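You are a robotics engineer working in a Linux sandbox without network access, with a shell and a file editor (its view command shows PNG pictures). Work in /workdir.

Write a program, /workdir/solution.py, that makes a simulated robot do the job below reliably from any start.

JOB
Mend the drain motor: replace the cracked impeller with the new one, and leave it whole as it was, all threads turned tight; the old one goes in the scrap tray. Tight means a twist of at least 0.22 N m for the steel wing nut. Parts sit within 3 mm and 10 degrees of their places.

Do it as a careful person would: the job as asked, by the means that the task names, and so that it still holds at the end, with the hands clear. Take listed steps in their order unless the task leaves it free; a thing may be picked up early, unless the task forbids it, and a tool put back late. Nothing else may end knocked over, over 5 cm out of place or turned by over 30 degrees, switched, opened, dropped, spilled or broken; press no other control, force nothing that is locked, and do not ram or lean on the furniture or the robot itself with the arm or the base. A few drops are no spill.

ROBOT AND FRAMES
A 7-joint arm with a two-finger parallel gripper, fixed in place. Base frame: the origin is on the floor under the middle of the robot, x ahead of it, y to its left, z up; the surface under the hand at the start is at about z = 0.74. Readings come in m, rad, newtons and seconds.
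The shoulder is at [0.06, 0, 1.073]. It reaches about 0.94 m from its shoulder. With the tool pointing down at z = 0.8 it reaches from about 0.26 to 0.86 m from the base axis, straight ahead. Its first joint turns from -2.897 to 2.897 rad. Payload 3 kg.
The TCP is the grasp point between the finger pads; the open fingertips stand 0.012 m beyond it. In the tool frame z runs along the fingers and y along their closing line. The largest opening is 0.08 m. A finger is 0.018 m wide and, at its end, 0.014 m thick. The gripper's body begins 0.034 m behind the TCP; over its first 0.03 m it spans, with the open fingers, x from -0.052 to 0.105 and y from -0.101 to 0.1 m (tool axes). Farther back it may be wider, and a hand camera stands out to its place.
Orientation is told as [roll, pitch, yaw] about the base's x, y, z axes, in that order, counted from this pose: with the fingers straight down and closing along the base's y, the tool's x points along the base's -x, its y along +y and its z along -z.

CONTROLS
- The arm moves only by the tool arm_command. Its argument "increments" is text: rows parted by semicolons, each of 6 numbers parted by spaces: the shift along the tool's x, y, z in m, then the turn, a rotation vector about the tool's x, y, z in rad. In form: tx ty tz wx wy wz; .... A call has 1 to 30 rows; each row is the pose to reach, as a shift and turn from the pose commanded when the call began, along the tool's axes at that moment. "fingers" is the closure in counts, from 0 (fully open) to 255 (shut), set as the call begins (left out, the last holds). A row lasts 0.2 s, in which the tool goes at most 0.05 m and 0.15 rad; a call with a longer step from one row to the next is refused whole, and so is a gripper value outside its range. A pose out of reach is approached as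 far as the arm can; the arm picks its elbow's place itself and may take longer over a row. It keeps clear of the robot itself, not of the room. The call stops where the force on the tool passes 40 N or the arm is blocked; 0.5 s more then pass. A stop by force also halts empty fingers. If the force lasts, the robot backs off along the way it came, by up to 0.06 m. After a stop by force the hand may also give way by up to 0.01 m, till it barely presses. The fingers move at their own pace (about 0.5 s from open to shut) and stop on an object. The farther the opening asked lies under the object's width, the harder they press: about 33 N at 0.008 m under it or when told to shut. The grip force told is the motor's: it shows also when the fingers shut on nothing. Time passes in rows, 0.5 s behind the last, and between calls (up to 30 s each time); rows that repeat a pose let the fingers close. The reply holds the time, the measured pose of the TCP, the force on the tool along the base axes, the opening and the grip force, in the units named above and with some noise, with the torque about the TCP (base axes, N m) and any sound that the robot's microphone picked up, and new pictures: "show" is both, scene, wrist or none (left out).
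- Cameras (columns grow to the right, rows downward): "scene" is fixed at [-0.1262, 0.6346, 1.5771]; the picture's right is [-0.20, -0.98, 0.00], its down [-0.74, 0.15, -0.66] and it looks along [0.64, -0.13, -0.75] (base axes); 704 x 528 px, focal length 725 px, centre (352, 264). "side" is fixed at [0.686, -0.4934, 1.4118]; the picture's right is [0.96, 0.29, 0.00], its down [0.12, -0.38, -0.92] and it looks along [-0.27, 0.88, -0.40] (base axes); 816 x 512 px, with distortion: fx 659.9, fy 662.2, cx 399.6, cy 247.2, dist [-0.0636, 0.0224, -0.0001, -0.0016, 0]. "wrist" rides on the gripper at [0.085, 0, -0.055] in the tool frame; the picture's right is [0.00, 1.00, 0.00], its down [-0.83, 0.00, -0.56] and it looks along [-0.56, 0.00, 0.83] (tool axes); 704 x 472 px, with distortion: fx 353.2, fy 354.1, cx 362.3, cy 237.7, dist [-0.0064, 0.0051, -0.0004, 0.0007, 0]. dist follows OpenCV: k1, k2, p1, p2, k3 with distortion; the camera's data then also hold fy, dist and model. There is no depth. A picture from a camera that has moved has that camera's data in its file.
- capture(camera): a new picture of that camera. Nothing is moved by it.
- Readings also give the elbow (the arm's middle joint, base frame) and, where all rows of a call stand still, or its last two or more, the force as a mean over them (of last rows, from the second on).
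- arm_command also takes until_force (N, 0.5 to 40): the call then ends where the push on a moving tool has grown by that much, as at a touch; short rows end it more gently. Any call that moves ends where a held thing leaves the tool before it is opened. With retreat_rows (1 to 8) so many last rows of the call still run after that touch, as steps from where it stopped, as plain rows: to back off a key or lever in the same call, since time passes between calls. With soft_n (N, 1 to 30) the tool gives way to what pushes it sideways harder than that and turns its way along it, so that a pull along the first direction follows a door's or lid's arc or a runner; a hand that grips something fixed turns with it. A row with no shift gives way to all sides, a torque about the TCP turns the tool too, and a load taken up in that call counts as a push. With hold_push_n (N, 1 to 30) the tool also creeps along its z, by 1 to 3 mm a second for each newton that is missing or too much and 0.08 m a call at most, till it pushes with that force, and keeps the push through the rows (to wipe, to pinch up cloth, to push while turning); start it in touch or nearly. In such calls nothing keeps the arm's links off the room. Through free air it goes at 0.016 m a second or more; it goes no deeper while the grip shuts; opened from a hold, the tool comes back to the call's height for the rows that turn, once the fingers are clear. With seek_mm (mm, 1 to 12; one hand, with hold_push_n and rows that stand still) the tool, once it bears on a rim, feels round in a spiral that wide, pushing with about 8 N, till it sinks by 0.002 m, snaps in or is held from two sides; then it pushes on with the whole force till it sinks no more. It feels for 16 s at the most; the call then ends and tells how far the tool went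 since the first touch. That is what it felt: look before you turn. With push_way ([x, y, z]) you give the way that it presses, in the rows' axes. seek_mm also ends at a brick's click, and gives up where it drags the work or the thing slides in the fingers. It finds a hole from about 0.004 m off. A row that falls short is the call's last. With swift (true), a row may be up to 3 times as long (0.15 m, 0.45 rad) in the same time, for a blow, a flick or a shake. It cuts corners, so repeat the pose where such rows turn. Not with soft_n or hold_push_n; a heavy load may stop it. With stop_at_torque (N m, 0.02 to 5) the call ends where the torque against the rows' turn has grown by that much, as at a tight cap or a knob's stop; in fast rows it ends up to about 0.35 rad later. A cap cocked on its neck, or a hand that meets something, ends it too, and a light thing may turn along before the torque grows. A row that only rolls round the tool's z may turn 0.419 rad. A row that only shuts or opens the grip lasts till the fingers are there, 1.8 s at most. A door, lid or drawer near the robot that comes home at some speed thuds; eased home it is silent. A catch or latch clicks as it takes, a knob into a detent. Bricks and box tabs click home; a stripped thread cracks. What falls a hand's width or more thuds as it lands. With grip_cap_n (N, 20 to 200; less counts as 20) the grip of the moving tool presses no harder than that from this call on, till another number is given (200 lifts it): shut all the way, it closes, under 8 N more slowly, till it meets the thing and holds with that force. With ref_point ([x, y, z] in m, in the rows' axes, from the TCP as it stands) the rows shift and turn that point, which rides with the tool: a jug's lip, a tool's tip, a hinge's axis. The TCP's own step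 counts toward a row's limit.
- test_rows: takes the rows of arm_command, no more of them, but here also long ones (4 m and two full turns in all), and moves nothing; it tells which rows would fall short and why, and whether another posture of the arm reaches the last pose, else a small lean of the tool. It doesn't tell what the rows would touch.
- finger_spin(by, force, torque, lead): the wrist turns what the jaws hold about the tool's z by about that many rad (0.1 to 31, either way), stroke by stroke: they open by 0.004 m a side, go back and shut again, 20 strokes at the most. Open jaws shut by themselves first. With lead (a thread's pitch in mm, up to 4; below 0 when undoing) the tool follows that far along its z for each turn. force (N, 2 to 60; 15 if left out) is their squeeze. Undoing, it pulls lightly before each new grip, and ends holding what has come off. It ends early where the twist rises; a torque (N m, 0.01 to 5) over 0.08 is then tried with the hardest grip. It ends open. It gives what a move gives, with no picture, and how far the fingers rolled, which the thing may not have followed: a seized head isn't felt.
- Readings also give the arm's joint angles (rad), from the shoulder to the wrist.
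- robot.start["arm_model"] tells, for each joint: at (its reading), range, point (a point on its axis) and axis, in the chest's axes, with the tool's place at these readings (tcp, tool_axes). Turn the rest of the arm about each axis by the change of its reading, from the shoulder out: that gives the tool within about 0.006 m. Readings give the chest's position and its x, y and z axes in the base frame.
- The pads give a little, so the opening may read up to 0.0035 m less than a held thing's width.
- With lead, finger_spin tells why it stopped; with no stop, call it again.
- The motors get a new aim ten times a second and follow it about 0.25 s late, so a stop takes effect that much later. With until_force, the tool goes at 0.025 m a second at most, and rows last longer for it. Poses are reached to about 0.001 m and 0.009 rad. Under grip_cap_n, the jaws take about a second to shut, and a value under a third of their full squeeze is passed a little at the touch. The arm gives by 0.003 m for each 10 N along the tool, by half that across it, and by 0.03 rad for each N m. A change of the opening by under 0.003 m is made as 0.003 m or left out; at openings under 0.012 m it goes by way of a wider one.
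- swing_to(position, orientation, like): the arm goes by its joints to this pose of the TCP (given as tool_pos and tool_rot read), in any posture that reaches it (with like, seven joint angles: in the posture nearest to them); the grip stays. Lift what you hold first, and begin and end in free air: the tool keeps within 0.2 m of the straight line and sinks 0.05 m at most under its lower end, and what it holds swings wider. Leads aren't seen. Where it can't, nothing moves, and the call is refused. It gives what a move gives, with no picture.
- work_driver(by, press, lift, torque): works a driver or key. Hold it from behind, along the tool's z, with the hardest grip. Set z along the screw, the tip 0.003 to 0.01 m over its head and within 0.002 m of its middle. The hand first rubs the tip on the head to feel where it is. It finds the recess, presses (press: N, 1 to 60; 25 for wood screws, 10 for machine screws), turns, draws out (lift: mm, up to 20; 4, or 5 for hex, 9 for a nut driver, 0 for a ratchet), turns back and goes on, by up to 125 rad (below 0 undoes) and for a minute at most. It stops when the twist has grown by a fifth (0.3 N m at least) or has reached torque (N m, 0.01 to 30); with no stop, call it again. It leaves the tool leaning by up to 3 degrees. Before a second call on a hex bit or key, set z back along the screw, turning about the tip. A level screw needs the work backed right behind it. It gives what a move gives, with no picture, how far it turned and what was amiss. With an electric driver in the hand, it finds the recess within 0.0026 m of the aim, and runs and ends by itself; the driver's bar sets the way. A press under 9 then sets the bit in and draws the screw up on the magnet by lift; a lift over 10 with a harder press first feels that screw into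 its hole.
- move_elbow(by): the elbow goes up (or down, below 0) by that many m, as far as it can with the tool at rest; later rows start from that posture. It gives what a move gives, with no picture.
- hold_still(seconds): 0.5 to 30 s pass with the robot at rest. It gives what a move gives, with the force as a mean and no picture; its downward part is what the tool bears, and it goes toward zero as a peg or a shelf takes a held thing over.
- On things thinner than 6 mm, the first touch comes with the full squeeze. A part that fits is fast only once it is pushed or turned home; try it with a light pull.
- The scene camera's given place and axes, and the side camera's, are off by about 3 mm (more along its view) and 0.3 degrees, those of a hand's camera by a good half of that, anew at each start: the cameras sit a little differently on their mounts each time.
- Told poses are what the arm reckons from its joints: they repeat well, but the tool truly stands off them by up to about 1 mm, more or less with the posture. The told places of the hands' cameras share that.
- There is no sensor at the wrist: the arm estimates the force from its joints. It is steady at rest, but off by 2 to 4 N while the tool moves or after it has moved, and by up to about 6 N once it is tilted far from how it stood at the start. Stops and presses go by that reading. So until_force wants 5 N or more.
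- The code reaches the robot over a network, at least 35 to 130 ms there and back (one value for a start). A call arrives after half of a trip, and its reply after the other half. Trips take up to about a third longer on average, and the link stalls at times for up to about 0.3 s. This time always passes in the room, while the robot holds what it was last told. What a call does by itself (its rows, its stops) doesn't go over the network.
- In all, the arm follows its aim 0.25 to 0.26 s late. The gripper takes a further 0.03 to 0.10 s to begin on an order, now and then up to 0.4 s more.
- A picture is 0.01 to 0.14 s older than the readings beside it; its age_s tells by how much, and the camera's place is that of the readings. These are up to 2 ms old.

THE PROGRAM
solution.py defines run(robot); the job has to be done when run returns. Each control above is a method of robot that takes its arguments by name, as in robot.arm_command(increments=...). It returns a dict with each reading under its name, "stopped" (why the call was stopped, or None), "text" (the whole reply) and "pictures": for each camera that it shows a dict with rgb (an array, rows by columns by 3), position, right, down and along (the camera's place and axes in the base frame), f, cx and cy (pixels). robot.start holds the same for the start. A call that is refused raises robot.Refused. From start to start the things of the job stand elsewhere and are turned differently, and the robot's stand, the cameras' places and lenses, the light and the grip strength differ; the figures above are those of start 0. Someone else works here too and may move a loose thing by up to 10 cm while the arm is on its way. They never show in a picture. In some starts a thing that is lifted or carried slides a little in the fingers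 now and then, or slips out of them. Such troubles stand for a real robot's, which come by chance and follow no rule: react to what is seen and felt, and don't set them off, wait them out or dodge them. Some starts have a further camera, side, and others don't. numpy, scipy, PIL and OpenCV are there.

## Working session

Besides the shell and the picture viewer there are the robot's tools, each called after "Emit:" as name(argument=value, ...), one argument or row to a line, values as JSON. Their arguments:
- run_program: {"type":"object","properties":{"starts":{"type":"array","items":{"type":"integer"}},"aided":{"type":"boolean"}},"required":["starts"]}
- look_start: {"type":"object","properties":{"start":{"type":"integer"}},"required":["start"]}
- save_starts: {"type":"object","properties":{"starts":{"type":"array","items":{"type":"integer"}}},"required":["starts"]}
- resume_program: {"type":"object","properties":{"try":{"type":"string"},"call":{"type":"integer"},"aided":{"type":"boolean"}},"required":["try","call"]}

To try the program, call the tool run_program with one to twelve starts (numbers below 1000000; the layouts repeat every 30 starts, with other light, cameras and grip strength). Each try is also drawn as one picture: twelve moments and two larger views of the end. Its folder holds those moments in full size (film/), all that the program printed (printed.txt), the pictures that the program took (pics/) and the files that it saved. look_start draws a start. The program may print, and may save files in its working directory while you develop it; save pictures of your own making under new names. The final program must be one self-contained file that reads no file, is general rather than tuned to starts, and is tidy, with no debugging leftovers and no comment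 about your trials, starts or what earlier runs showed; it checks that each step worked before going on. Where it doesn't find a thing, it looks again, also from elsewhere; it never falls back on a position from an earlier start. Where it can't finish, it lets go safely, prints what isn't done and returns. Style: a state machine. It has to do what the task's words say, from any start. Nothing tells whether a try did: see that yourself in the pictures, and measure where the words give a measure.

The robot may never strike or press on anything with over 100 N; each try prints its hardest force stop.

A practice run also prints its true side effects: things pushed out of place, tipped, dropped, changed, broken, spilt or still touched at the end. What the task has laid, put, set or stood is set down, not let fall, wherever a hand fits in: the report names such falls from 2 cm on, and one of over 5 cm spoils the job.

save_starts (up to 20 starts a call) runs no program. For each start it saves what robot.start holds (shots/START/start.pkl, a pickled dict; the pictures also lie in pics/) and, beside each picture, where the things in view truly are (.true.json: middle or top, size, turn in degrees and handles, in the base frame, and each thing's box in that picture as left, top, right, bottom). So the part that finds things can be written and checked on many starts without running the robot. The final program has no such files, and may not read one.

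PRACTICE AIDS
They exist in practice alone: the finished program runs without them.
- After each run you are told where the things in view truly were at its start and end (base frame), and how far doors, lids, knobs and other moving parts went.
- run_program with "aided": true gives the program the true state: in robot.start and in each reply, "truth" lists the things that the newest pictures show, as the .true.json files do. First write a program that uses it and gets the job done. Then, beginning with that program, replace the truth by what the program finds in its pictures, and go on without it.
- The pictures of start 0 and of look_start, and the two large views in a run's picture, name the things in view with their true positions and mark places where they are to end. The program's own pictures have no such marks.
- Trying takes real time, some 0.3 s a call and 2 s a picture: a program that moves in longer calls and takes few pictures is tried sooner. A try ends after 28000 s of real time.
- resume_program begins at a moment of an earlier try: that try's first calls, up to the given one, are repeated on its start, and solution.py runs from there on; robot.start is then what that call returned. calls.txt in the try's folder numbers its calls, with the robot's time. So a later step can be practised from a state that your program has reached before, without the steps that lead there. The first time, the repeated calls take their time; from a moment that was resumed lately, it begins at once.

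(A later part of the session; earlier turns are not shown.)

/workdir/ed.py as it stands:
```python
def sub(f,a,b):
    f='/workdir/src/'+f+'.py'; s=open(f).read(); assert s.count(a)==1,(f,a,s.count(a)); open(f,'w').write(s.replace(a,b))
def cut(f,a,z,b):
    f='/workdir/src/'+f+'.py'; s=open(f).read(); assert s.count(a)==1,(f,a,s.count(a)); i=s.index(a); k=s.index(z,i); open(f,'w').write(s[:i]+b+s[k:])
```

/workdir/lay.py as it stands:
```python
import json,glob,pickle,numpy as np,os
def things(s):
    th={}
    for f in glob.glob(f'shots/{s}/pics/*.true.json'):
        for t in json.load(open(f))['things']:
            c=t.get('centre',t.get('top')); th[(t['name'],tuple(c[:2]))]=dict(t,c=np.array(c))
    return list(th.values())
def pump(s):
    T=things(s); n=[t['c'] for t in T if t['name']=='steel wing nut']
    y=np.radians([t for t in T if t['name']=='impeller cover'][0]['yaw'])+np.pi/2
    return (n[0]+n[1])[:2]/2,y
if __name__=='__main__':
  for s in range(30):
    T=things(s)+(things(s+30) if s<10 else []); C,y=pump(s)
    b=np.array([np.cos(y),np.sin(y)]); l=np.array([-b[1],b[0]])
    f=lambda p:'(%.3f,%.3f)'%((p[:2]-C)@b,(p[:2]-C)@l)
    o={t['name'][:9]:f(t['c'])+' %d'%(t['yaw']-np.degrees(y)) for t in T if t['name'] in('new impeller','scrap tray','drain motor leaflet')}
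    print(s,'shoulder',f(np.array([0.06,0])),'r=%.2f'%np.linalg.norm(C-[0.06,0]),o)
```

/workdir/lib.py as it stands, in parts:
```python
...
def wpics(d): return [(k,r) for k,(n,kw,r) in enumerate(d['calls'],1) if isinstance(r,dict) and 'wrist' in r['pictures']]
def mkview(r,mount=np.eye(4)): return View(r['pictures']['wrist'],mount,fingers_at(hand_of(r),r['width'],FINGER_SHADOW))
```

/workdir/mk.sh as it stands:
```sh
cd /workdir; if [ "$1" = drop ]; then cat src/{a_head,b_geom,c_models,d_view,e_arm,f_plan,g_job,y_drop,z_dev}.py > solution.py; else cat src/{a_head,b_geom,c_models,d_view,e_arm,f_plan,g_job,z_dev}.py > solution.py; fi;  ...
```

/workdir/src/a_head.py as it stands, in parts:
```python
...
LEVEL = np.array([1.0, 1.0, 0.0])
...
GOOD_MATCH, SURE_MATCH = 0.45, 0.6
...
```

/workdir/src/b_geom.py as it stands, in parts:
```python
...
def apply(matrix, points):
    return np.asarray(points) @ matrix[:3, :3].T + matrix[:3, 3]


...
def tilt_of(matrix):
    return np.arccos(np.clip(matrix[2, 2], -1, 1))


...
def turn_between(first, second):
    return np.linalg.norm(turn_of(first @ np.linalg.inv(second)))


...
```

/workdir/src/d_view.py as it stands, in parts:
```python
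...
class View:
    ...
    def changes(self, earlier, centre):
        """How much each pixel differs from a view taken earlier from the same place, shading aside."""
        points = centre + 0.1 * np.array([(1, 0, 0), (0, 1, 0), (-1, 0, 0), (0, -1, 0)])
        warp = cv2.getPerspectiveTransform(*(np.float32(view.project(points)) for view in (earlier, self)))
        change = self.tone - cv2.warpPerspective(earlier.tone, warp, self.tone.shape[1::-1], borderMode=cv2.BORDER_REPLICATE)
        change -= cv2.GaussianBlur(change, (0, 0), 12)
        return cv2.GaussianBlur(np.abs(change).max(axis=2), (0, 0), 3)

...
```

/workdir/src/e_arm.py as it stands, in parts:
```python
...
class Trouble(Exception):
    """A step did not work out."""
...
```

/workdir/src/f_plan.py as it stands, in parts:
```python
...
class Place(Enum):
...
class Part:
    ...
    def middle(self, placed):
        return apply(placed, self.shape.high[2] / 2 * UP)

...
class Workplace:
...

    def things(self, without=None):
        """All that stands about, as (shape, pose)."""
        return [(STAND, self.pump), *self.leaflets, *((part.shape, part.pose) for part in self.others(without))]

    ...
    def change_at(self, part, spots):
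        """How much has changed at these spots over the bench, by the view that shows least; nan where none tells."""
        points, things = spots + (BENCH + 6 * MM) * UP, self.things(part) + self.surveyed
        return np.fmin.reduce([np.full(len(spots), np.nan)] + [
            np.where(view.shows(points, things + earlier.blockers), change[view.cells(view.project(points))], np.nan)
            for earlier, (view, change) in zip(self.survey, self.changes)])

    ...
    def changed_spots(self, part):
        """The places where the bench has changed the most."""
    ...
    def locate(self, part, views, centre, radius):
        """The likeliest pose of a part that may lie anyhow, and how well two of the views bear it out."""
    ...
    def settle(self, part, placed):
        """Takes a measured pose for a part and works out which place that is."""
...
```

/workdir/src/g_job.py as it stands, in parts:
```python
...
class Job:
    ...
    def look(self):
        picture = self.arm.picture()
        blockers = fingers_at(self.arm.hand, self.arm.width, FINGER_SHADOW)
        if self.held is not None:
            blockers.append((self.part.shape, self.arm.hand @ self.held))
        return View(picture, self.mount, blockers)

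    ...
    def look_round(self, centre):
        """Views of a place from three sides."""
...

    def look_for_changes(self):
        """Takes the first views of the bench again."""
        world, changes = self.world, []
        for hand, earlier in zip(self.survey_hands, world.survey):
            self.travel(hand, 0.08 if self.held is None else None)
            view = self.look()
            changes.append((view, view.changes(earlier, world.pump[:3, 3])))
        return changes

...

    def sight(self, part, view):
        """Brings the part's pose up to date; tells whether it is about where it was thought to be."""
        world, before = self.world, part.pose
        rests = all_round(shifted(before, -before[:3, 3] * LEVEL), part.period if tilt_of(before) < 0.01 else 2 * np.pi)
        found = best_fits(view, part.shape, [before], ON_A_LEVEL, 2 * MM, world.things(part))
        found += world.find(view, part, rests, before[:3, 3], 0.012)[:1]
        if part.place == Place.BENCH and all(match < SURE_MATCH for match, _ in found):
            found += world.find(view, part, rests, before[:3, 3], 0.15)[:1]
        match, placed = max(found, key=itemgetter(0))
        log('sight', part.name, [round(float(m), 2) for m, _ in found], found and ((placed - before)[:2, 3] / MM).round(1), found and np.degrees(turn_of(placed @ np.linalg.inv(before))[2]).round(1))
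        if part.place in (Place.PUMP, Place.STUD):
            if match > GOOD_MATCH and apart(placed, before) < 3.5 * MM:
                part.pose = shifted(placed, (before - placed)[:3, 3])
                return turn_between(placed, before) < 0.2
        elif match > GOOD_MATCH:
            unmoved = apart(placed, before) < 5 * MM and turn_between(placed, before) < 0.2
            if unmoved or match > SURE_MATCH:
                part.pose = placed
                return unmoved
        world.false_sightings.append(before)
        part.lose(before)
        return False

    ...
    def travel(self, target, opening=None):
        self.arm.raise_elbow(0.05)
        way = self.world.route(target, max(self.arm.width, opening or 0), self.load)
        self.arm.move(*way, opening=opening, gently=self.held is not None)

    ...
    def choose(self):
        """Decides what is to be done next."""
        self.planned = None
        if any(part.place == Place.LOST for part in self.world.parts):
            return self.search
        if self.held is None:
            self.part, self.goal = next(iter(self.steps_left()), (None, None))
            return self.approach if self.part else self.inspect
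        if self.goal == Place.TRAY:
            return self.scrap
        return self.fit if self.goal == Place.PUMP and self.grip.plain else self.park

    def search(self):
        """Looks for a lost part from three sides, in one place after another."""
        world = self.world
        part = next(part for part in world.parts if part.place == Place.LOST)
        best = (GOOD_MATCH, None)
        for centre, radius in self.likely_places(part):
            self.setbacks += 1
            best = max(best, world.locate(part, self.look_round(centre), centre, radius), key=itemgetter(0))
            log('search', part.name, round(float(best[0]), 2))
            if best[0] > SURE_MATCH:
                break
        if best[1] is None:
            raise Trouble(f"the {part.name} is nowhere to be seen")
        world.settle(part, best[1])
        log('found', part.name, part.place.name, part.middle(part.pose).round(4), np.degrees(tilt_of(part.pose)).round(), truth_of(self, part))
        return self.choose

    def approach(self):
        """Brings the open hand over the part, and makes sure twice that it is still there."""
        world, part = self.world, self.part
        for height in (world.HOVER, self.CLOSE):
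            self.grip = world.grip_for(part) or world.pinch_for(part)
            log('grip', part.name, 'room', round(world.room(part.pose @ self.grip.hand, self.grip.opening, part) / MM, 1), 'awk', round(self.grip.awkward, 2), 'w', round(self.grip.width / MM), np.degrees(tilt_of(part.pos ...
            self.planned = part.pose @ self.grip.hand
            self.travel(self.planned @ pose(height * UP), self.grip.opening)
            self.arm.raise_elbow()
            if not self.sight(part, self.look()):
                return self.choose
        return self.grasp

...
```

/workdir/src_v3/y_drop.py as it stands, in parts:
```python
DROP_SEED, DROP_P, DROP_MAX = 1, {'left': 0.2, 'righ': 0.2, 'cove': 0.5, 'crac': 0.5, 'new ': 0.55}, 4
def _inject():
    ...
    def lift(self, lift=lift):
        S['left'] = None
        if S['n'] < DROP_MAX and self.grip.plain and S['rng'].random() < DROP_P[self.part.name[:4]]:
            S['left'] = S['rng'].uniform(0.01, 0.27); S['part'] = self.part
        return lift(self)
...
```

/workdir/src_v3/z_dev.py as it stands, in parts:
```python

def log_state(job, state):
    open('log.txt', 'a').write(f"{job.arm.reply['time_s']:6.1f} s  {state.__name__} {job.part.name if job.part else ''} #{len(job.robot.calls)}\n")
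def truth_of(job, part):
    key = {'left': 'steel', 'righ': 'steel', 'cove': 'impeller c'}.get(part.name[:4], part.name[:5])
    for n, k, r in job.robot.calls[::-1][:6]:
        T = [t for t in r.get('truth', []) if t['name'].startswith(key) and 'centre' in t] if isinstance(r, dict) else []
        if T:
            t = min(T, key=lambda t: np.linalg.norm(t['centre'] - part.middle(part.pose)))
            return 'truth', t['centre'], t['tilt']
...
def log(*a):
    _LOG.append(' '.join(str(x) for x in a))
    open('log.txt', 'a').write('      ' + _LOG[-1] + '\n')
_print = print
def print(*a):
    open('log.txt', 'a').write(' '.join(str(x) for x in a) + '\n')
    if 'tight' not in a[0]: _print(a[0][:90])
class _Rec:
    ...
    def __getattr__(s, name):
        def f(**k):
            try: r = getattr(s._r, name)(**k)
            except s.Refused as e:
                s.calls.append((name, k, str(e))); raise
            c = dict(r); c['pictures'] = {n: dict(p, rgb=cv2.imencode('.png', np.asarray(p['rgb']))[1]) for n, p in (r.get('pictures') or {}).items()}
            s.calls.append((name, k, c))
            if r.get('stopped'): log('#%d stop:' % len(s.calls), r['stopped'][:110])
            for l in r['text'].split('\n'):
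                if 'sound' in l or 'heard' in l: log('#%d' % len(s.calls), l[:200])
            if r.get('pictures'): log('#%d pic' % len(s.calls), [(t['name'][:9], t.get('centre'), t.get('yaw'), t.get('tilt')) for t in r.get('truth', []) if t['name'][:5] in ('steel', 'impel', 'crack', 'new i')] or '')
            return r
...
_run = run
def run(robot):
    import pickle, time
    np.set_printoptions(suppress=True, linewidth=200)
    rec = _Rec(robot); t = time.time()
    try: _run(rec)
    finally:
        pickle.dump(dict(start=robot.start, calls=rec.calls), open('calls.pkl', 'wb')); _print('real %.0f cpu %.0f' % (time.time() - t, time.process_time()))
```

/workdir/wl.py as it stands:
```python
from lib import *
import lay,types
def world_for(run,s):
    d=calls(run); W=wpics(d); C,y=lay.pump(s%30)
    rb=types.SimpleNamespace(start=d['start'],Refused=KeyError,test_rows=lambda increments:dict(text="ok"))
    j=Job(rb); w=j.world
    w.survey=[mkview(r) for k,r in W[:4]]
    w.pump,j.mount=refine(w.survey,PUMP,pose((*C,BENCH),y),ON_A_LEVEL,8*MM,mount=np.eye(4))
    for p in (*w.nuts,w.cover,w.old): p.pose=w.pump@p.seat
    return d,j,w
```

```bash
cd /workdir; python3 - <<'E'
from ed import *
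f='g_job'
cut(f,'    def look_for_changes(self):','    def sight(self','''    def look_for(self, part, centres, radius):
        """Searches round one centre after another; tells whether the part was found."""
        best = (GOOD_MATCH, None)
        for centre in centres:
            self.setbacks += 1
            best = max(best, self.world.locate(part, self.look_round(centre), centre, radius), key=itemgetter(0))
            log('search', part.name, round(float(best[0]), 2))
            if best[0] > SURE_MATCH:
                break
        if best[1] is not None:
            self.world.settle(part, best[1])
            log('found', part.name, part.place.name, part.middle(part.pose).round(4), np.degrees(tilt_of(part.pose)).round(), truth_of(self, part), self.world.change_at(part, part.middle(part.pose)[None] * LEVEL).round(3))
        return best[1] is not None

''')
cut(f,'    def search(self):','    def approach','''    def search(self):
        """Takes the first views again, and looks for a lost part where it was last and where the bench has changed."""
        world, part = self.world, self.world.lost()
        if part.near is None:
            return self.comb
        world.changes = []
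        for hand, earlier in zip(self.survey_hands, world.survey):
            self.travel(hand, 0.08 if self.held is None else None)
            view = self.look()
            world.changes.append((view, view.changes(earlier, world.pump[:3, 3])))
        spots = sorted(islice(world.changed_spots(part), 3), key=lambda spot: np.linalg.norm((spot - part.near) * LEVEL))
        return self.choose if self.look_for(part, [part.near, *spots, world.pump[:3, 3]], 0.1) else self.comb

    def comb(self):
        """Looks for a lost part everywhere round the pump."""
        world, part = self.world, self.world.lost()
        world.changes = []
        centres = apply(world.pump, [(0, -0.2, 0), (-0.15, 0, 0), (0, 0.2, 0), (0.08, 0, 0), (-0.05, -0.38, 0)])
        if not self.look_for(part, centres, 0.18):
            raise Trouble(f"the {part.name} is nowhere to be seen")
        return self.choose

''')
sub(f,"if any(part.place == Place.LOST for part in self.world.parts):","if self.world.lost():")
sub('f_plan','''    def things(self, without''','''    def lost(self):
        return next((part for part in self.parts if part.place == Place.LOST), None)

    def things(self, without''')
sub('z_dev','''def log_state(job, state):
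''','''import time as _time
_T0 = _time.time(); REAL_LIMIT = 3000
class _Abort(BaseException): pass
def log_state(job, state):
    if _time.time() - _T0 > REAL_LIMIT or (globals().get('DRILL') and job.world.new.place == Place.PUMP): raise _Abort
''')
sub('z_dev','''#{len(job.robot.calls)}\\n")''','''#{len(job.robot.calls)} cpu {_time.process_time():.0f}\\n")''')
sub('z_dev','''        def f(**k):
''','''        def f(**k):
            if _time.time() - _T0 > REAL_LIMIT + 200: raise _Abort
''')
sub('z_dev','''    try: _run(rec)
''','''    try: _run(rec)
    except _Abort: _print('aborted')
''')
sub('y_drop',"DROP_SEED, DROP_P, DROP_MAX = 1, {'left': 0.2, 'righ': 0.2, 'cove': 0.5, 'crac': 0.5, 'new ': 0.55}, 4","DRILL = True; DROP_SEED, DROP_P, DROP_MAX = 2, {'left': 0.6, 'righ': 0.6, 'cove': 0.3, 'crac': 0.7, 'new ': 0.6}, 6")
sub('y_drop',"uniform(0.01, 0.27)","uniform(0.02, 0.2)")
sub('z_dev',"REAL_LIMIT = 3000","REAL_LIMIT = 1500")
E
bash mk.sh drop
```

```text
(no output)
```

Emit:
run_program(
  starts=[25,26,27],
  aided=true,
)

```text
start 25: the program ran to its end; ended at 1389 s after 603 calls; force stops 0; side effects: pump impeller worn was dropped, not set down; picture: runs/020_start25/film.png
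truly, at the start (base frame, m): new impeller middle [0.542, 0.096, 0.754], turned 104.0 degrees; impeller cover middle [0.609, 0.255, 0.859], turned -90.0 degrees; steel wing nut middle [0.625, 0.313, 0.872], turned -90.0 degrees; steel wing nut middle [0.625, 0.197, 0.872], turned -90.0 degrees; scrap tray top [0.691, 0.121, 0.744], turned 179.0 degrees; scrap tray middle [0.691, 0.121, 0.754], turned 179.0 degrees; feed board middle [0.585, -0.155, 0.746], turned 0.0 degrees
truly, at the end (base frame, m): new impeller middle [0.542, 0.096, 0.754], turned 104.0 degrees; impeller cover middle [0.647, 0.447, 0.775], turned -79.0 degrees; steel wing nut middle [0.505, 0.374, 0.75], turned -179.0 degrees; steel wing nut middle [0.425, 0.259, 0.75], turned -135.0 degrees; cracked impeller middle [0.763, 0.19, 0.767], turned -147.0 degrees; scrap tray top [0.691, 0.121, 0.744], turned 179.0 degrees; scrap tray middle [0.691, 0.121, 0.754], turned 179.0 degrees; drain motor leaflet middle [0.874, 0.23, 0.873], turned -92.0 degrees
Trouble: the left wing nut is not in the fingers.
Trouble: the left wing nut does not turn.
Trouble: the hand did not arrive (injected).
Trouble: the hand has no room at the right wing nut.
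Trouble: the hand has no room at the right wing nut.
Trouble: the hand has no room at the right wing nut.
Trouble: the hand has no room at the right wing nut.
Trouble: the hand has no room at the right wing nut.
Trouble: the hand has no room at the right wing nut.
Trouble: the hand has no room at the right wing nut.
Trouble: the hand has no room at the right wing nut.
Trouble: the hand has no room at the right wing nut.
Trouble: the hand did not arrive (stopped in row 22: the held thing left the tool; the com
Trouble: the hand did not arrive (injected).
Trouble: the hand did not arrive (injected).
aborted
real 1672 cpu 322

start 26: the program ran to its end; ended at 1301 s after 594 calls; force stops 0; side effects: none; picture: runs/020_start26/film.png
truly, at the start (base frame, m): new impeller middle [0.705, 0.18, 0.754], turned -54.0 degrees; impeller cover middle [0.609, 0.305, 0.859], turned -90.0 degrees; steel wing nut middle [0.625, 0.363, 0.872], turned -90.0 degrees; steel wing nut middle [0.625, 0.247, 0.872], turned -90.0 degrees; scrap tray top [0.59, 0.153, 0.744], turned -99.0 degrees; feed board middle [0.585, -0.18, 0.746], turned 0.0 degrees; feed board middle [0.585, -0.105, 0.746], turned 0.0 degrees; pressure bar middle [0.585, -0.245, 0.747], turned 0.0 degrees; top bridge middle [0.585, -0.329, 0.75], turned 0.0 degrees
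truly, at the end (base frame, m): new impeller middle [0.695, 0.197, 0.754], turned -47.0 degrees; impeller cover middle [0.725, 0.499, 0.775], turned -149.0 degrees; steel wing nut middle [0.506, 0.426, 0.75], turned 1.0 degrees; steel wing nut middle [0.428, 0.297, 0.75], turned 18.0 degrees; cracked impeller middle [0.598, 0.148, 0.76], turned -118.0 degrees; scrap tray top [0.596, 0.151, 0.744], turned -102.0 degrees; scrap tray middle [0.596, 0.151, 0.754], turned -102.0 degrees; drain motor leaflet middle [0.889, 0.305, 0.873], turned -90.0 degrees
Trouble: the hand did not arrive (injected).
Trouble: the hand did not arrive (injected).
Trouble: the hand did not arrive (stopped in row 6: the held thing left the tool; the comm
Trouble: there is no clear way for the hand.
Trouble: there is no clear way for the hand.
Trouble: there is no clear way for the hand.
Trouble: there is no clear way for the hand.
Trouble: there is no clear way for the hand.
Trouble: there is no clear way for the hand.
Trouble: the hand did not arrive (None).
Trouble: the hand did not arrive (None).
Trouble: the hand did not arrive (None).
Trouble: the hand did not arrive (None).
Trouble: the hand did not arrive (None).
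Trouble: the hand did not arrive (None).
Trouble: the hand did not arrive (injected).
Trouble: the hand did not arrive (injected).
aborted
real 1607 cpu 282

start 27: the program ran to its end; ended at 1284 s after 468 calls; force stops 0; side effects: pump impeller worn was dropped, not set down; picture: runs/020_start27/film.png
truly, at the start (base frame, m): new impeller middle [0.529, 0.49, 0.754], turned 113.0 degrees; impeller cover middle [0.286, 0.646, 0.859], turned -45.0 degrees; steel wing nut middle [0.256, 0.699, 0.872], turned -45.0 degrees; steel wing nut middle [0.338, 0.617, 0.872], turned -45.0 degrees; scrap tray top [0.387, 0.523, 0.744], turned 111.0 degrees
truly, at the end (base frame, m): new impeller middle [0.529, 0.49, 0.754], turned 113.0 degrees; impeller cover middle [0.153, 0.763, 0.775], turned -30.0 degrees; steel wing nut middle [0.177, 0.538, 0.75], turned 14.0 degrees; steel wing nut middle [0.08, 0.639, 0.75], turned 60.0 degrees; cracked impeller middle [0.277, 0.458, 0.754], turned 174.0 degrees; scrap tray top [0.387, 0.523, 0.744], turned 111.0 degrees; drain motor leaflet middle [0.49, 0.767, 0.873], turned -44.0 degrees; scrap tray middle [0.387, 0.523, 0.754], turned 111.0 degrees
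Trouble: the hand did not arrive (injected).
Trouble: the hand did not arrive (injected).
aborted
real 1704 cpu 476
```

```bash
cd /workdir; for s in 25 26 27; do echo == $s; grep -E "INJECT|found|spot|Trouble|search [a-z].* 0\.|grip .*awk 9| s  (search|comb)" runs/020_start$s/log.txt | cut -c1-170 | sed 's/^ *//' | awk '{k=$0} k!=p{print} {p=k}' | head -75; done
```

```text
== 25
Trouble: the left wing nut is not in the fingers.
164.7 s  search left wing nut #84 cpu 26
spot [-0.392  0.176] 0.131
spot [-0.192  0.436] 0.126
spot [-0.288  0.144] 0.125
search left wing nut 0.75
found left wing nut STUD [0.625  0.3123 0.8783] 0.0 ('truth', [0.625, 0.313, 0.878], 0) [nan]
Trouble: the left wing nut does not turn.
219.8 s  search left wing nut #111 cpu 29
spot [ 0.348 -0.288] 0.213
spot [-0.164  0.4  ] 0.211
spot [0.308 0.26 ] 0.172
search left wing nut 0.72
found left wing nut STUD [0.625  0.3123 0.8783] 0.0 ('truth', [0.625, 0.313, 0.878], 0) [nan]
INJECT drop right wing nut [-0.036 -0.056  0.141]
Trouble: the hand did not arrive (injected).
426.0 s  search right wing nut #225 cpu 46
spot [-0.12   0.116] 0.386
spot [-0.044 -0.056] 0.329
spot [-0.44   0.196] 0.174
search right wing nut 0.63
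found right wing nut ASTRAY [0.5788 0.1988 0.7645] 0.0 ('truth', [0.579, 0.199, 0.764], 0) [nan]
Trouble: the hand has no room at the right wing nut.
462.5 s  search right wing nut #242 cpu 63
spot [-0.12   0.116] 0.368
spot [-0.044 -0.056] 0.341
spot [0.3  0.26] 0.138
search right wing nut 0.63
found right wing nut ASTRAY [0.5791 0.1988 0.7641] 1.0 ('truth', [0.579, 0.199, 0.764], 0) [nan]
Trouble: the hand has no room at the right wing nut.
511.3 s  search right wing nut #258 cpu 67
spot [-0.12   0.116] 0.401
spot [-0.044 -0.056] 0.331
spot [-0.244 -0.232] 0.081
search right wing nut 0.61
found right wing nut ASTRAY [0.5792 0.1989 0.7638] 1.0 ('truth', [0.579, 0.199, 0.764], 0) [nan]
Trouble: the hand has no room at the right wing nut.
544.0 s  search right wing nut #272 cpu 71
spot [-0.12   0.116] 0.374
spot [-0.044 -0.056] 0.36
spot [-0.2    0.452] 0.167
search right wing nut 0.64
found right wing nut ASTRAY [0.5791 0.1989 0.7642] 1.0 ('truth', [0.579, 0.199, 0.764], 0) [nan]
Trouble: the hand has no room at the right wing nut.
577.7 s  search right wing nut #287 cpu 75
spot [-0.12   0.116] 0.379
spot [-0.044 -0.056] 0.337
spot [-0.2    0.452] 0.155
search right wing nut 0.63
found right wing nut ASTRAY [0.5791 0.1989 0.7642] 1.0 ('truth', [0.579, 0.199, 0.764], 0) [nan]
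Trouble: the hand has no room at the right wing nut.
611.0 s  search right wing nut #302 cpu 78
spot [-0.12   0.116] 0.366
spot [-0.044 -0.056] 0.336
spot [-0.168  0.4  ] 0.259
search right wing nut 0.64
found right wing nut ASTRAY [0.579  0.1988 0.7645] 1.0 ('truth', [0.579, 0.199, 0.764], 0) [nan]
Trouble: the hand has no room at the right wing nut.
644.7 s  search right wing nut #317 cpu 82
spot [-0.12   0.116] 0.394
spot [-0.044 -0.056] 0.337
spot [-0.204  0.456] 0.198
search right wing nut 0.63
found right wing nut ASTRAY [0.5791 0.1987 0.764 ] 1.0 ('truth', [0.579, 0.199, 0.764], 0) [nan]
Trouble: the hand has no room at the right wing nut.
679.1 s  search right wing nut #332 cpu 86
spot [-0.12   0.116] 0.394
spot [-0.044 -0.056] 0.324
spot [-0.168  0.404] 0.224
search right wing nut 0.61
found right wing nut ASTRAY [0.5792 0.1988 0.7638] 1.0 ('truth', [0.579, 0.199, 0.764], 0) [nan]
Trouble: the hand has no room at the right wing nut.
711.7 s  search right wing nut #346 cpu 90
spot [-0.044 -0.056] 0.364
spot [-0.12   0.116] 0.359
== 26
INJECT drop right wing nut [-0.033 -0.037  0.142]
Trouble: the hand did not arrive (injected).
312.0 s  search right wing nut #168 cpu 30
spot [-0.08  -0.064] 0.415
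spot [-0.121  0.127] 0.342
spot [0.044 0.08 ] 0.189
search right wing nut 0.65
found right wing nut ASTRAY [0.5337 0.2394 0.7473] 90.0 ('truth', [0.534, 0.24, 0.747], 90) [0.35]
grip right wing nut room 6.9 awk 9 w 17 3.0
grip right wing nut room 6.6 awk 9 w 16 3.0
INJECT drop cover [-0.    0.    0.14]
Trouble: the hand did not arrive (injected).
Trouble: the hand did not arrive (stopped in row 6: the held thing left the tool; the commanded pose is now the measured one).
483.9 s  search cover #249 cpu 68
spot [-0.247 -0.113] 0.886
spot [-0.204 -0.005] 0.345
spot [-0.12  -0.021] 0.339
search cover 0.76
found cover ASTRAY [0.4801 0.2232 0.7754] 135.0 ('truth', [0.483, 0.237, 0.766], 136) [0.065]
grip cover room 15.7 awk 9 w 23 31.0
grip cover room 7.9 awk 9 w 22 34.0
Trouble: there is no clear way for the hand.
541.9 s  search cover #268 cpu 91
spot [-0.247 -0.113] 0.88
spot [-0.204 -0.005] 0.354
spot [-0.12  -0.021] 0.354
search cover 0.77
found cover ASTRAY [0.48   0.223  0.7753] 135.0 ('truth', [0.483, 0.237, 0.766], 136) [0.073]
grip cover room 20.0 awk 9 w 25 21.0
grip cover room 18.9 awk 9 w 25 21.0
Trouble: there is no clear way for the hand.
590.4 s  search cover #288 cpu 101
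spot [-0.247 -0.113] 0.883
spot [-0.204 -0.005] 0.351
spot [-0.12  -0.021] 0.347
search cover 0.79
found cover ASTRAY [0.4801 0.2231 0.7755] 135.0 ('truth', [0.483, 0.237, 0.766], 136) [0.067]
grip cover room 20.0 awk 9 w 26 13.0
grip cover room 20.0 awk 9 w 27 13.0
Trouble: there is no clear way for the hand.
640.0 s  search cover #309 cpu 112
spot [-0.247 -0.113] 0.881
spot [-0.117  0.127] 0.361
spot [-0.12  -0.021] 0.339
search cover 0.77
found cover ASTRAY [0.48   0.2231 0.7753] 135.0 ('truth', [0.483, 0.237, 0.766], 136) [0.075]
grip cover room 10.1 awk 9 w 28 37.0
grip cover room 11.2 awk 9 w 28 37.0
Trouble: there is no clear way for the hand.
691.9 s  search cover #330 cpu 124
spot [-0.247 -0.113] 0.833
spot [-0.117  0.127] 0.356
spot [-0.12  -0.021] 0.352
search cover 0.79
found cover ASTRAY [0.4799 0.223  0.7753] 135.0 ('truth', [0.483, 0.237, 0.766], 136) [0.063]
grip cover room 20.0 awk 9 w 31 0.0
grip cover room 18.6 awk 9 w 33 0.0
Trouble: there is no clear way for the hand.
741.0 s  search cover #349 cpu 134
spot [-0.247 -0.113] 0.902
spot [-0.117  0.127] 0.36
spot [-0.12  -0.021] 0.335
search cover 0.77
found cover ASTRAY [0.48   0.223  0.7753] 135.0 ('truth', [0.483, 0.237, 0.766], 136) [0.067]
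grip cover room 20.0 awk 9 w 27 7.0
Trouble: there is no clear way for the hand.
789.2 s  search cover #370 cpu 143
spot [-0.247 -0.109] 0.863
spot [-0.12  -0.021] 0.353
spot [-0.204 -0.013] 0.329
search cover 0.77
found cover ASTRAY [0.48   0.2231 0.7753] 135.0 ('truth', [0.483, 0.237, 0.766], 136) [0.062]
grip cover room 16.1 awk 9 w 45 45.0
grip cover room 15.8 awk 9 w 45 43.0
864.6 s  search cover #410 cpu 152
== 27
INJECT drop right wing nut [-0.054 -0.006  0.161]
Trouble: the hand did not arrive (injected).
302.0 s  search right wing nut #168 cpu 30
spot [-0.161 -0.003] 0.458
spot [-0.13   0.074] 0.391
spot [0.359 0.342] 0.27
search right wing nut 0.69
found right wing nut ASTRAY [0.1476 0.6055 0.7473] 91.0 ('truth', [0.149, 0.605, 0.747], 90) [0.328]
INJECT drop cracked impeller [-0.011 -0.052  0.152]
Trouble: the hand did not arrive (injected).
491.9 s  search cracked impeller #260 cpu 57
spot [-0.068  0.158] 0.505
spot [0.003 0.144] 0.474
spot [-0.028  0.226] 0.465
search cracked impeller 0.52
search cracked impeller 0.53
found cracked impeller ASTRAY [0.1074 0.7095 0.7575] 121.0 ('truth', [0.277, 0.458, 0.754], 180) [0.018]
668.1 s  search cracked impeller #302 cpu 154
spot [-0.068  0.158] 0.503
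spot [0.009 0.144] 0.459
spot [-0.028  0.226] 0.453
search cracked impeller 0.51
search cracked impeller 0.55
found cracked impeller ASTRAY [0.2309 0.6754 0.8238] 130.0 ('truth', [0.277, 0.458, 0.754], 180) [nan]
822.4 s  search cracked impeller #342 cpu 231
spot [-0.068  0.158] 0.495
spot [0.003 0.144] 0.458
spot [-0.161 -0.003] 0.446
search cracked impeller 0.49
search cracked impeller 0.51
search cracked impeller 0.53
found cracked impeller ASTRAY [0.2313 0.6771 0.8257] 130.0 ('truth', [0.277, 0.458, 0.754], 180) [nan]
982.2 s  search cracked impeller #386 cpu 311
spot [-0.068  0.158] 0.501
spot [0.003 0.144] 0.441
spot [-0.161 -0.003] 0.438
search cracked impeller 0.48
search cracked impeller 0.5
found cracked impeller ASTRAY [0.231  0.677  0.8254] 130.0 ('truth', [0.277, 0.458, 0.754], 180) [nan]
1144.7 s  search cracked impeller #430 cpu 392
spot [-0.068  0.158] 0.5
spot [-0.028  0.226] 0.464
spot [0.003 0.144] 0.463
search cracked impeller 0.49
search cracked impeller 0.51
search cracked impeller 0.52
found cracked impeller ASTRAY [0.098  0.8299 0.7579] 124.0 ('truth', [0.277, 0.458, 0.754], 180) [0.044]
```

```bash
cd /workdir; cat > t26.py <<'E'
from wl import *
run,s,k0=sys.argv[1],int(sys.argv[2]),int(sys.argv[3])
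d,j,w=world_for(run,s); W=wpics(d)
new=[mkview(r,j.mount) for k,r in W if k>k0][:4]
ims=[]
for v,e in zip(new,w.survey):
    c=v.changes(e,w.pump[:3,3]); print(np.percentile(c,[10,50,90,99]),np.linalg.norm(v.eye-e.eye)*1e3,turn_between(v.camera,e.camera))
    a=v.rgb[:,:,::-1].astype(np.uint8); b=cv2.applyColorMap(np.clip(c/0.25*255,0,255).astype(np.uint8),cv2.COLORMAP_INFERNO)
    ims.append(np.hstack([a,b]))
cv2.imwrite('o.png',cv2.resize(np.vstack(ims),None,fx=0.8,fy=0.8,interpolation=cv2.INTER_AREA))
E
python3 t26.py 020_start27 27 260
```

```text
[0.009 0.015 0.061 0.311] 2.3926366216074078 0.0075934107405975825
[0.008 0.014 0.053 0.344] 0.5241227033240916 0.003476085696269164
[0.009 0.019 0.138 0.39 ] 0.5699284190697094 0.0028841161399782676
[0.009 0.023 0.171 0.456] 0.6524489742302003 0.005292223443326148
```

View /workdir/o.png

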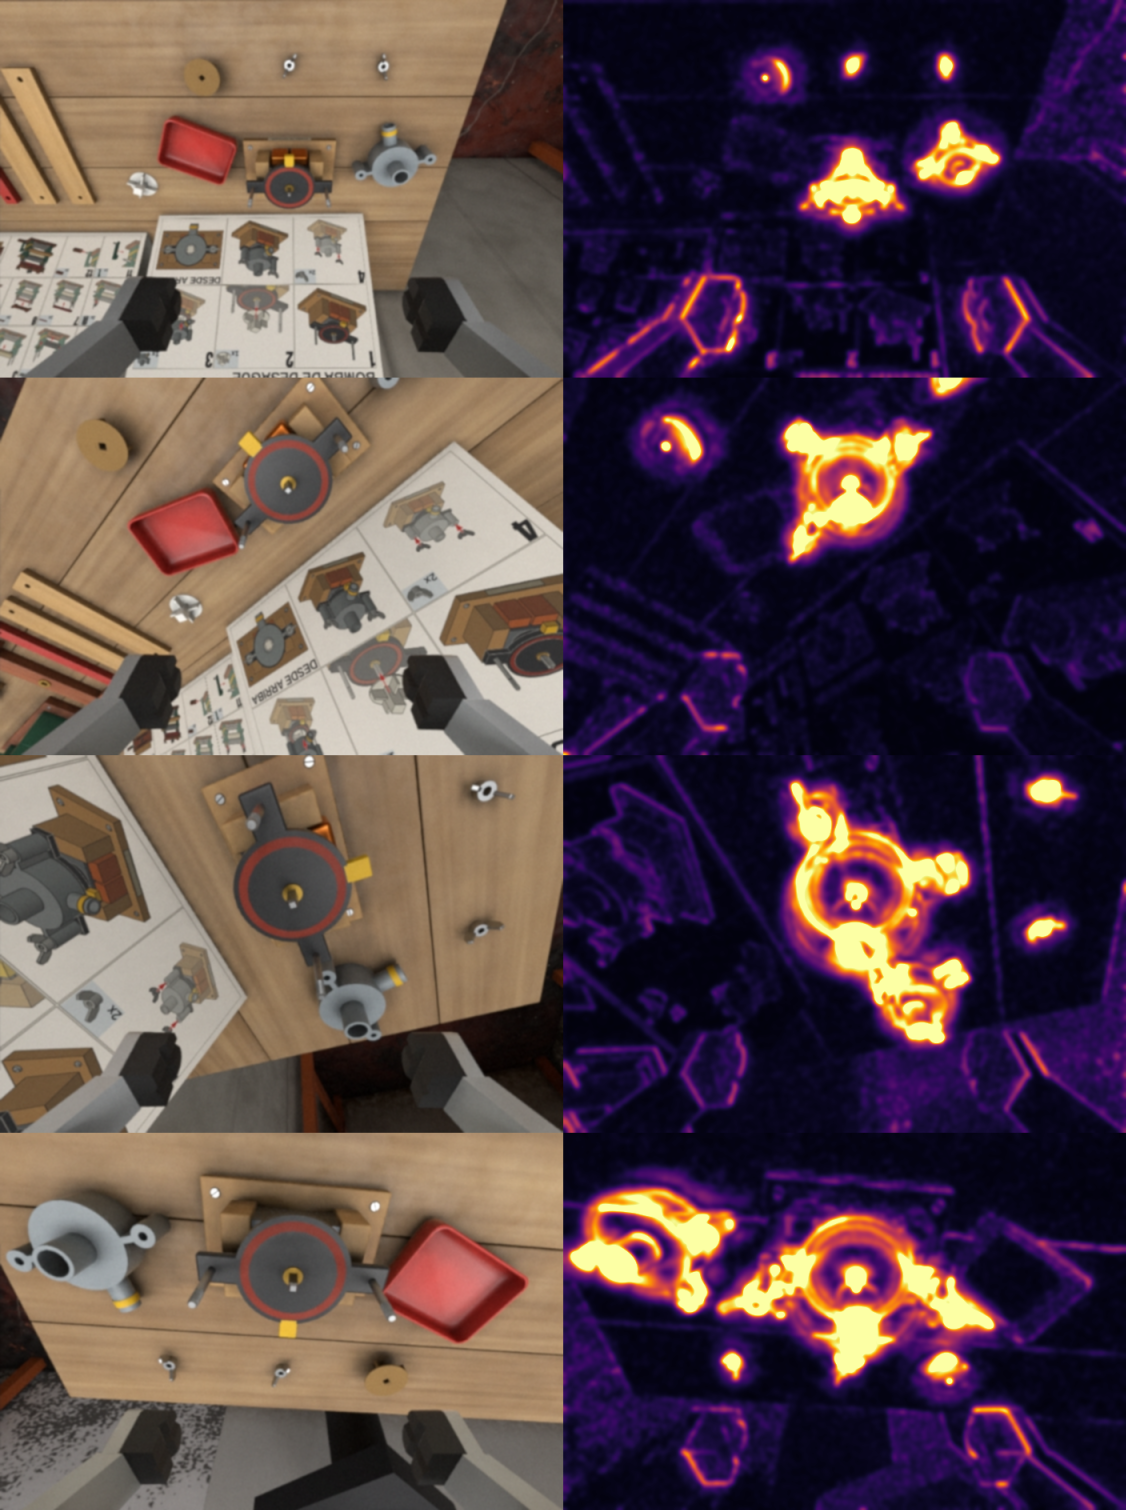

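```bash
cd /workdir; grep -vE " pic |cand|spot|choose|recover|hold " runs/020_start26/log.txt | sed -n '/^ 590.4/,$p' | cut -c1-150 | sed 's/^ *//' | grep -vE "search cover|found cover" | sed -n '1,14p;26,200p'
```

```text
623.8 s  approach cover #304 cpu 102
grip cover room 20.0 awk 9 w 26 13.0
sight cover [0.77, 0.77] [ 0.5 -0.1] -0.1
grip cover room 20.0 awk 9 w 27 13.0
Trouble: there is no clear way for the hand.
672.3 s  approach cover #324 cpu 113
grip cover room 10.1 awk 9 w 28 37.0
sight cover [0.8, 0.81] [ 0.5 -0.2] 0.0
grip cover room 11.2 awk 9 w 28 37.0
Trouble: there is no clear way for the hand.
726.2 s  approach cover #346 cpu 125
grip cover room 20.0 awk 9 w 31 0.0
sight cover [0.76, 0.76] [0.4 0.1] 0.1
grip cover room 18.6 awk 9 w 33 0.0
836.9 s  grasp cover #393 cpu 151
843.0 s  lift cover #397 cpu 151
847.6 s  park cover #400 cpu 151
#407 stop: stopped in row 10: the force on the tool changed by as much as was asked; the commanded pose now lies on the r
down True 2.5 136.0
863.8 s  confirm cover #409 cpu 152
sight cover [0.28, 0.57] [19.9 -1.1] -25.7
Trouble: the hand did not arrive (None).
Trouble: the hand did not arrive (None).
Trouble: the hand did not arrive (None).
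Trouble: the hand did not arrive (None).
Trouble: the hand did not arrive (None).
Trouble: the hand did not arrive (None).
915.0 s  approach cover #441 cpu 167
grip cover room 20.0 awk 9 w 34 2.0
sight cover [0.81, 0.81] [-0.5 -0.3] -0.1
grip cover room 20.0 awk 9 w 35 0.0
sight cover [0.81, 0.81] [0.2 0.1] -0.1
942.4 s  grasp cover #445 cpu 174
948.5 s  lift cover #449 cpu 174
952.5 s  park cover #452 cpu 174
#456 stop: stopped in row 10: the force on the tool changed by as much as was asked; the commanded pose now lies on the r
down True 4.3 136.0
961.2 s  confirm cover #458 cpu 175
sight cover [0.04] [-0.3  1.3] 2.8
1013.2 s  approach cracked impeller #479 cpu 193
grip cracked impeller room 15.8 awk 0 w 15 0.0
sight cracked impeller [0.79, 0.79] [0.3 0.1] -1.4
grip cracked impeller room 15.8 awk 0 w 15 0.0
sight cracked impeller [0.72, 0.73] [0.7 0.3] -0.1
1028.6 s  grasp cracked impeller #483 cpu 194
1034.5 s  lift cracked impeller #487 cpu 194
1037.3 s  scrap cracked impeller #489 cpu 194
INJECT drop cracked impeller [-0.014 -0.057  0.151]
#491 heard: thud
Trouble: the hand did not arrive (injected).
1046.5 s  search cracked impeller #494 cpu 194
search cracked impeller 0.66
found cracked impeller ASTRAY [0.5413 0.2386 0.7566] 122.0 ('truth', [0.541, 0.239, 0.756], 122) [0.111]
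1083.8 s  approach cracked impeller #511 cpu 222
grip cracked impeller room 6.1 awk 9 w 51 4.0
sight cracked impeller [0.82, 0.82] [ 0.5 -0.6] -0.3
grip cracked impeller room 6.1 awk 9 w 50 4.0
sight cracked impeller [0.9, 0.91] [0.1 0.1] 0.2
1124.6 s  grasp cracked impeller #515 cpu 231
1131.2 s  lift cracked impeller #519 cpu 232
1135.2 s  scrap cracked impeller #522 cpu 232
sight scrap tray [0.6, 0.85] [ 6.8 -3. ] -2.9
1139.8 s  scrap cracked impeller #525 cpu 232
sight scrap tray [0.83, 0.8] [-0.   0.1] -0.0
sight scrap tray [0.81, 0.82] [ 2.2 -0.8] -0.0
#533 stop: stopped in row 14: the force on the tool changed by as much as was asked; the commanded pose now lies on the r
down True -3.3 121.0
1153.8 s  confirm cracked impeller #535 cpu 233
sight cracked impeller [0.5, 0.66] [ 4.6 -2.9] 9.9
sight scrap tray [0.78, 0.83] [-2.1  1. ] -0.0
1154.6 s  approach new impeller #536 cpu 234
grip new impeller room 15.6 awk 0 w 15 0.0
sight new impeller [0.84, 0.84] [ 0.5 -0. ] 0.3
grip new impeller room 15.6 awk 0 w 15 0.0
sight new impeller [0.78, 0.78] [-0.1 -0.1] 0.0
1164.9 s  grasp new impeller #541 cpu 236
1170.8 s  lift new impeller #545 cpu 236
1174.8 s  fit new impeller #548 cpu 236
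INJECT drop new impeller [ 0.071 -0.11   0.159]
#550 heard: thud
Trouble: the hand did not arrive (injected).
1184.4 s  search new impeller #553 cpu 236
search new impeller 0.47
search new impeller 0.47
search new impeller 0.47
search new impeller 0.47
search new impeller 0.55
found new impeller ASTRAY [0.6196 0.2862 0.8445] 179.0 ('truth', [0.695, 0.197, 0.754], 0) [nan]
```

```bash
cd /workdir; grep -vE " pic |cand|spot|choose|recover|turn |pull " runs/020_start25/log.txt | sed -n '/^ 711.7/,$p' | cut -c1-150 | sed 's/^ *//' ; grep -B8 -m1 "does not turn" runs/020_start25/log.txt | cut -c1-200
```

```text
711.7 s  approach right wing nut #346 cpu 87
Trouble: the hand has no room at the right wing nut.
711.7 s  search right wing nut #346 cpu 90
search right wing nut 0.62
found right wing nut ASTRAY [0.5791 0.199  0.764 ] 1.0 ('truth', [0.579, 0.199, 0.764], 0) [nan]
745.7 s  approach right wing nut #361 cpu 91
Trouble: the hand has no room at the right wing nut.
745.7 s  search right wing nut #361 cpu 94
search right wing nut 0.65
found right wing nut ASTRAY [0.5793 0.1989 0.7642] 1.0 ('truth', [0.579, 0.199, 0.764], 0) [nan]
779.6 s  approach right wing nut #376 cpu 95
grip right wing nut room 3.9 awk 9 w 26 15.0
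sight right wing nut [0.76, 0.76] [0.  0.3] 0.4
grip right wing nut room 4.0 awk 9 w 38 15.0
sight right wing nut [0.75, 0.75] [-0.2 -0.7] 1.8
796.2 s  grasp right wing nut #382 cpu 105
803.0 s  lift right wing nut #386 cpu 105
hold right wing nut 0.4 [ -3.9  -0.1 -11.9] [ 0.    0.05 -0.05] 0.025 SLID
806.3 s  park right wing nut #389 cpu 105
#391 stop: stopped in row 22: the held thing left the tool; the commanded pose is now the measured one
#391 heard: thud
Trouble: the hand did not arrive (stopped in row 22: the held thing left the tool; the commanded pose is now the measured one).
816.4 s  search right wing nut #393 cpu 106
search right wing nut 0.7
found right wing nut ASTRAY [0.4683 0.2182 0.7473] 95.0 ('truth', [0.469, 0.219, 0.747], 90) [0.355]
853.6 s  approach right wing nut #410 cpu 114
grip right wing nut room 13.5 awk 5.81 w 38 22.0
sight right wing nut [0.63, 0.65] [0.5 0.5] -1.8
grip right wing nut room 11.4 awk 5.81 w 38 22.0
sight right wing nut [0.58, 0.61] [-0.1 -1. ] 3.3
872.2 s  grasp right wing nut #419 cpu 115
878.5 s  lift right wing nut #423 cpu 116
hold right wing nut 0.79 [ 0.9  0.  -2. ] [ 0.    0.09 -0.01] 0.0369 SLID
882.6 s  park right wing nut #426 cpu 116
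hold right wing nut 0.83 [ 1.7 -0.  -0.3] [ 0.    0.07 -0.02] 0.0369 
#432 stop: stopped in row 11: the force on the tool changed by as much as was asked; the commanded pose now lies on the r
down True -1.2 69.0
892.9 s  confirm right wing nut #434 cpu 116
sight right wing nut [0.31, 0.39, 0.53] [-93.6  -9.3] 70.4
893.7 s  search right wing nut #435 cpu 129
search right wing nut 0.6
found right wing nut ASTRAY [0.4318 0.2522 0.7473] 91.0 ('truth', [0.432, 0.253, 0.747], 90) [0.372]
944.8 s  approach right wing nut #452 cpu 137
grip right wing nut room 14.8 awk 3.7 w 38 10.0
sight right wing nut [0.71, 0.72] [-0.  -0.5] 2.0
grip right wing nut room 12.1 awk 3.55 w 38 15.0
sight right wing nut [0.79, 0.79] [ 0.  -0.1] 0.7
963.0 s  grasp right wing nut #460 cpu 138
969.5 s  lift right wing nut #464 cpu 138
hold right wing nut 0.78 [-1.4  0.2  1.3] [-0.    0.02 -0.01] 0.0369 
973.4 s  park right wing nut #467 cpu 138
hold right wing nut 0.83 [-0.6  0.3 -0.2] [-0.    0.04 -0.01] 0.0369 
#472 stop: stopped in row 11: the force on the tool changed by as much as was asked; the commanded pose now lies on the r
down True -0.2 28.0
983.4 s  confirm right wing nut #474 cpu 139
sight right wing nut [0.26, 0.76] [-5.1  4.4] -0.3
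984.1 s  approach cover #475 cpu 139
grip cover room 19.8 awk 0.0 w 27 0.0
sight cover [0.83, 0.83] [-0.2  0.4] 0.1
grip cover room 19.8 awk 0.0 w 27 0.0
sight cover [0.8, 0.8] [-0.   0.4] -0.1
997.5 s  grasp cover #482 cpu 141
1003.5 s  lift cover #486 cpu 141
hold cover 0.83 [-0.3 -0.6  0.1] [-0. -0.  0.] 0.0265 
1007.9 s  park cover #488 cpu 141
INJECT drop cover [0.035 0.108 0.14 ]
#491 heard: thud
Trouble: the hand did not arrive (injected).
1018.4 s  search cover #494 cpu 142
search cover 0.84
found cover BENCH [0.6628 0.4495 0.775 ] 0.0 ('truth', [0.647, 0.447, 0.775], 0) [0.052]
1048.7 s  approach cracked impeller #508 cpu 153
grip cracked impeller room 15.8 awk 0 w 15 0.0
sight cracked impeller [0.82, 0.82] [-0.2  0.2] -0.0
grip cracked impeller room 15.8 awk 0 w 15 0.0
sight cracked impeller [0.76, 0.76] [-0.4  0.1] 0.0
1065.9 s  grasp cracked impeller #513 cpu 154
1071.6 s  lift cracked impeller #517 cpu 154
hold cracked impeller 0.75 [ 0.2 -0.2  1.1] [-0.   -0.08  0.  ] 0.0148 
1074.4 s  scrap cracked impeller #519 cpu 154
INJECT drop cracked impeller [ 0.024 -0.05   0.152]
#521 heard: thud
Trouble: the hand did not arrive (injected).
1083.3 s  search cracked impeller #524 cpu 154
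search cracked impeller 0.45
search cracked impeller 0.53
search cracked impeller 0.53
search cracked impeller 0.53
search cracked impeller 0.53
found cracked impeller ASTRAY [0.6595 0.3921 0.7578] 119.0 ('truth', [0.763, 0.19, 0.767], 43) [0.074]
1222.3 s  approach cracked impeller #562 cpu 237
grip cracked impeller room 6.0 awk 9 w 31 4.0
sight cracked impeller [0.21, 0.4] [-8.1  6. ] -137.8
1253.5 s  search cracked impeller #564 cpu 243
search cracked impeller 0.45
search cracked impeller 0.5
search cracked impeller 0.51
search cracked impeller 0.51
search cracked impeller 0.52
found cracked impeller ASTRAY [0.6028 0.1812 0.839 ] 129.0 ('truth', [0.763, 0.19, 0.767], 43) [nan]
      sight left wing nut [0.73, 0.74] [-0. -0.] -1.4
      grip left wing nut room 12.6 awk 0 w 14 0.0
      #104 pic [('new impel', [0.542, 0.096, 0.754], 104.0, 0), ('impeller ', [0.609, 0.255, 0.859], -90.0, 0), ('steel win', [0.625, 0.313, 0.878], -14.0, 0), ('steel win', [0.625, 0.197, 0.872], -90
      sight left wing nut [0.7, 0.7] [-0.2  0.2] 1.3
 206.0 s  grasp left wing nut #104 cpu 29
 212.0 s  unscrew left wing nut #108 cpu 29
      #109 stop: stopped in row 7: the held thing left the tool; the commanded pose is now the measured one
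      turn 2.5 True -0.01 [2.1, 4.3, -1.0] 0.0 6.2
Trouble: the left wing nut does not turn.
```

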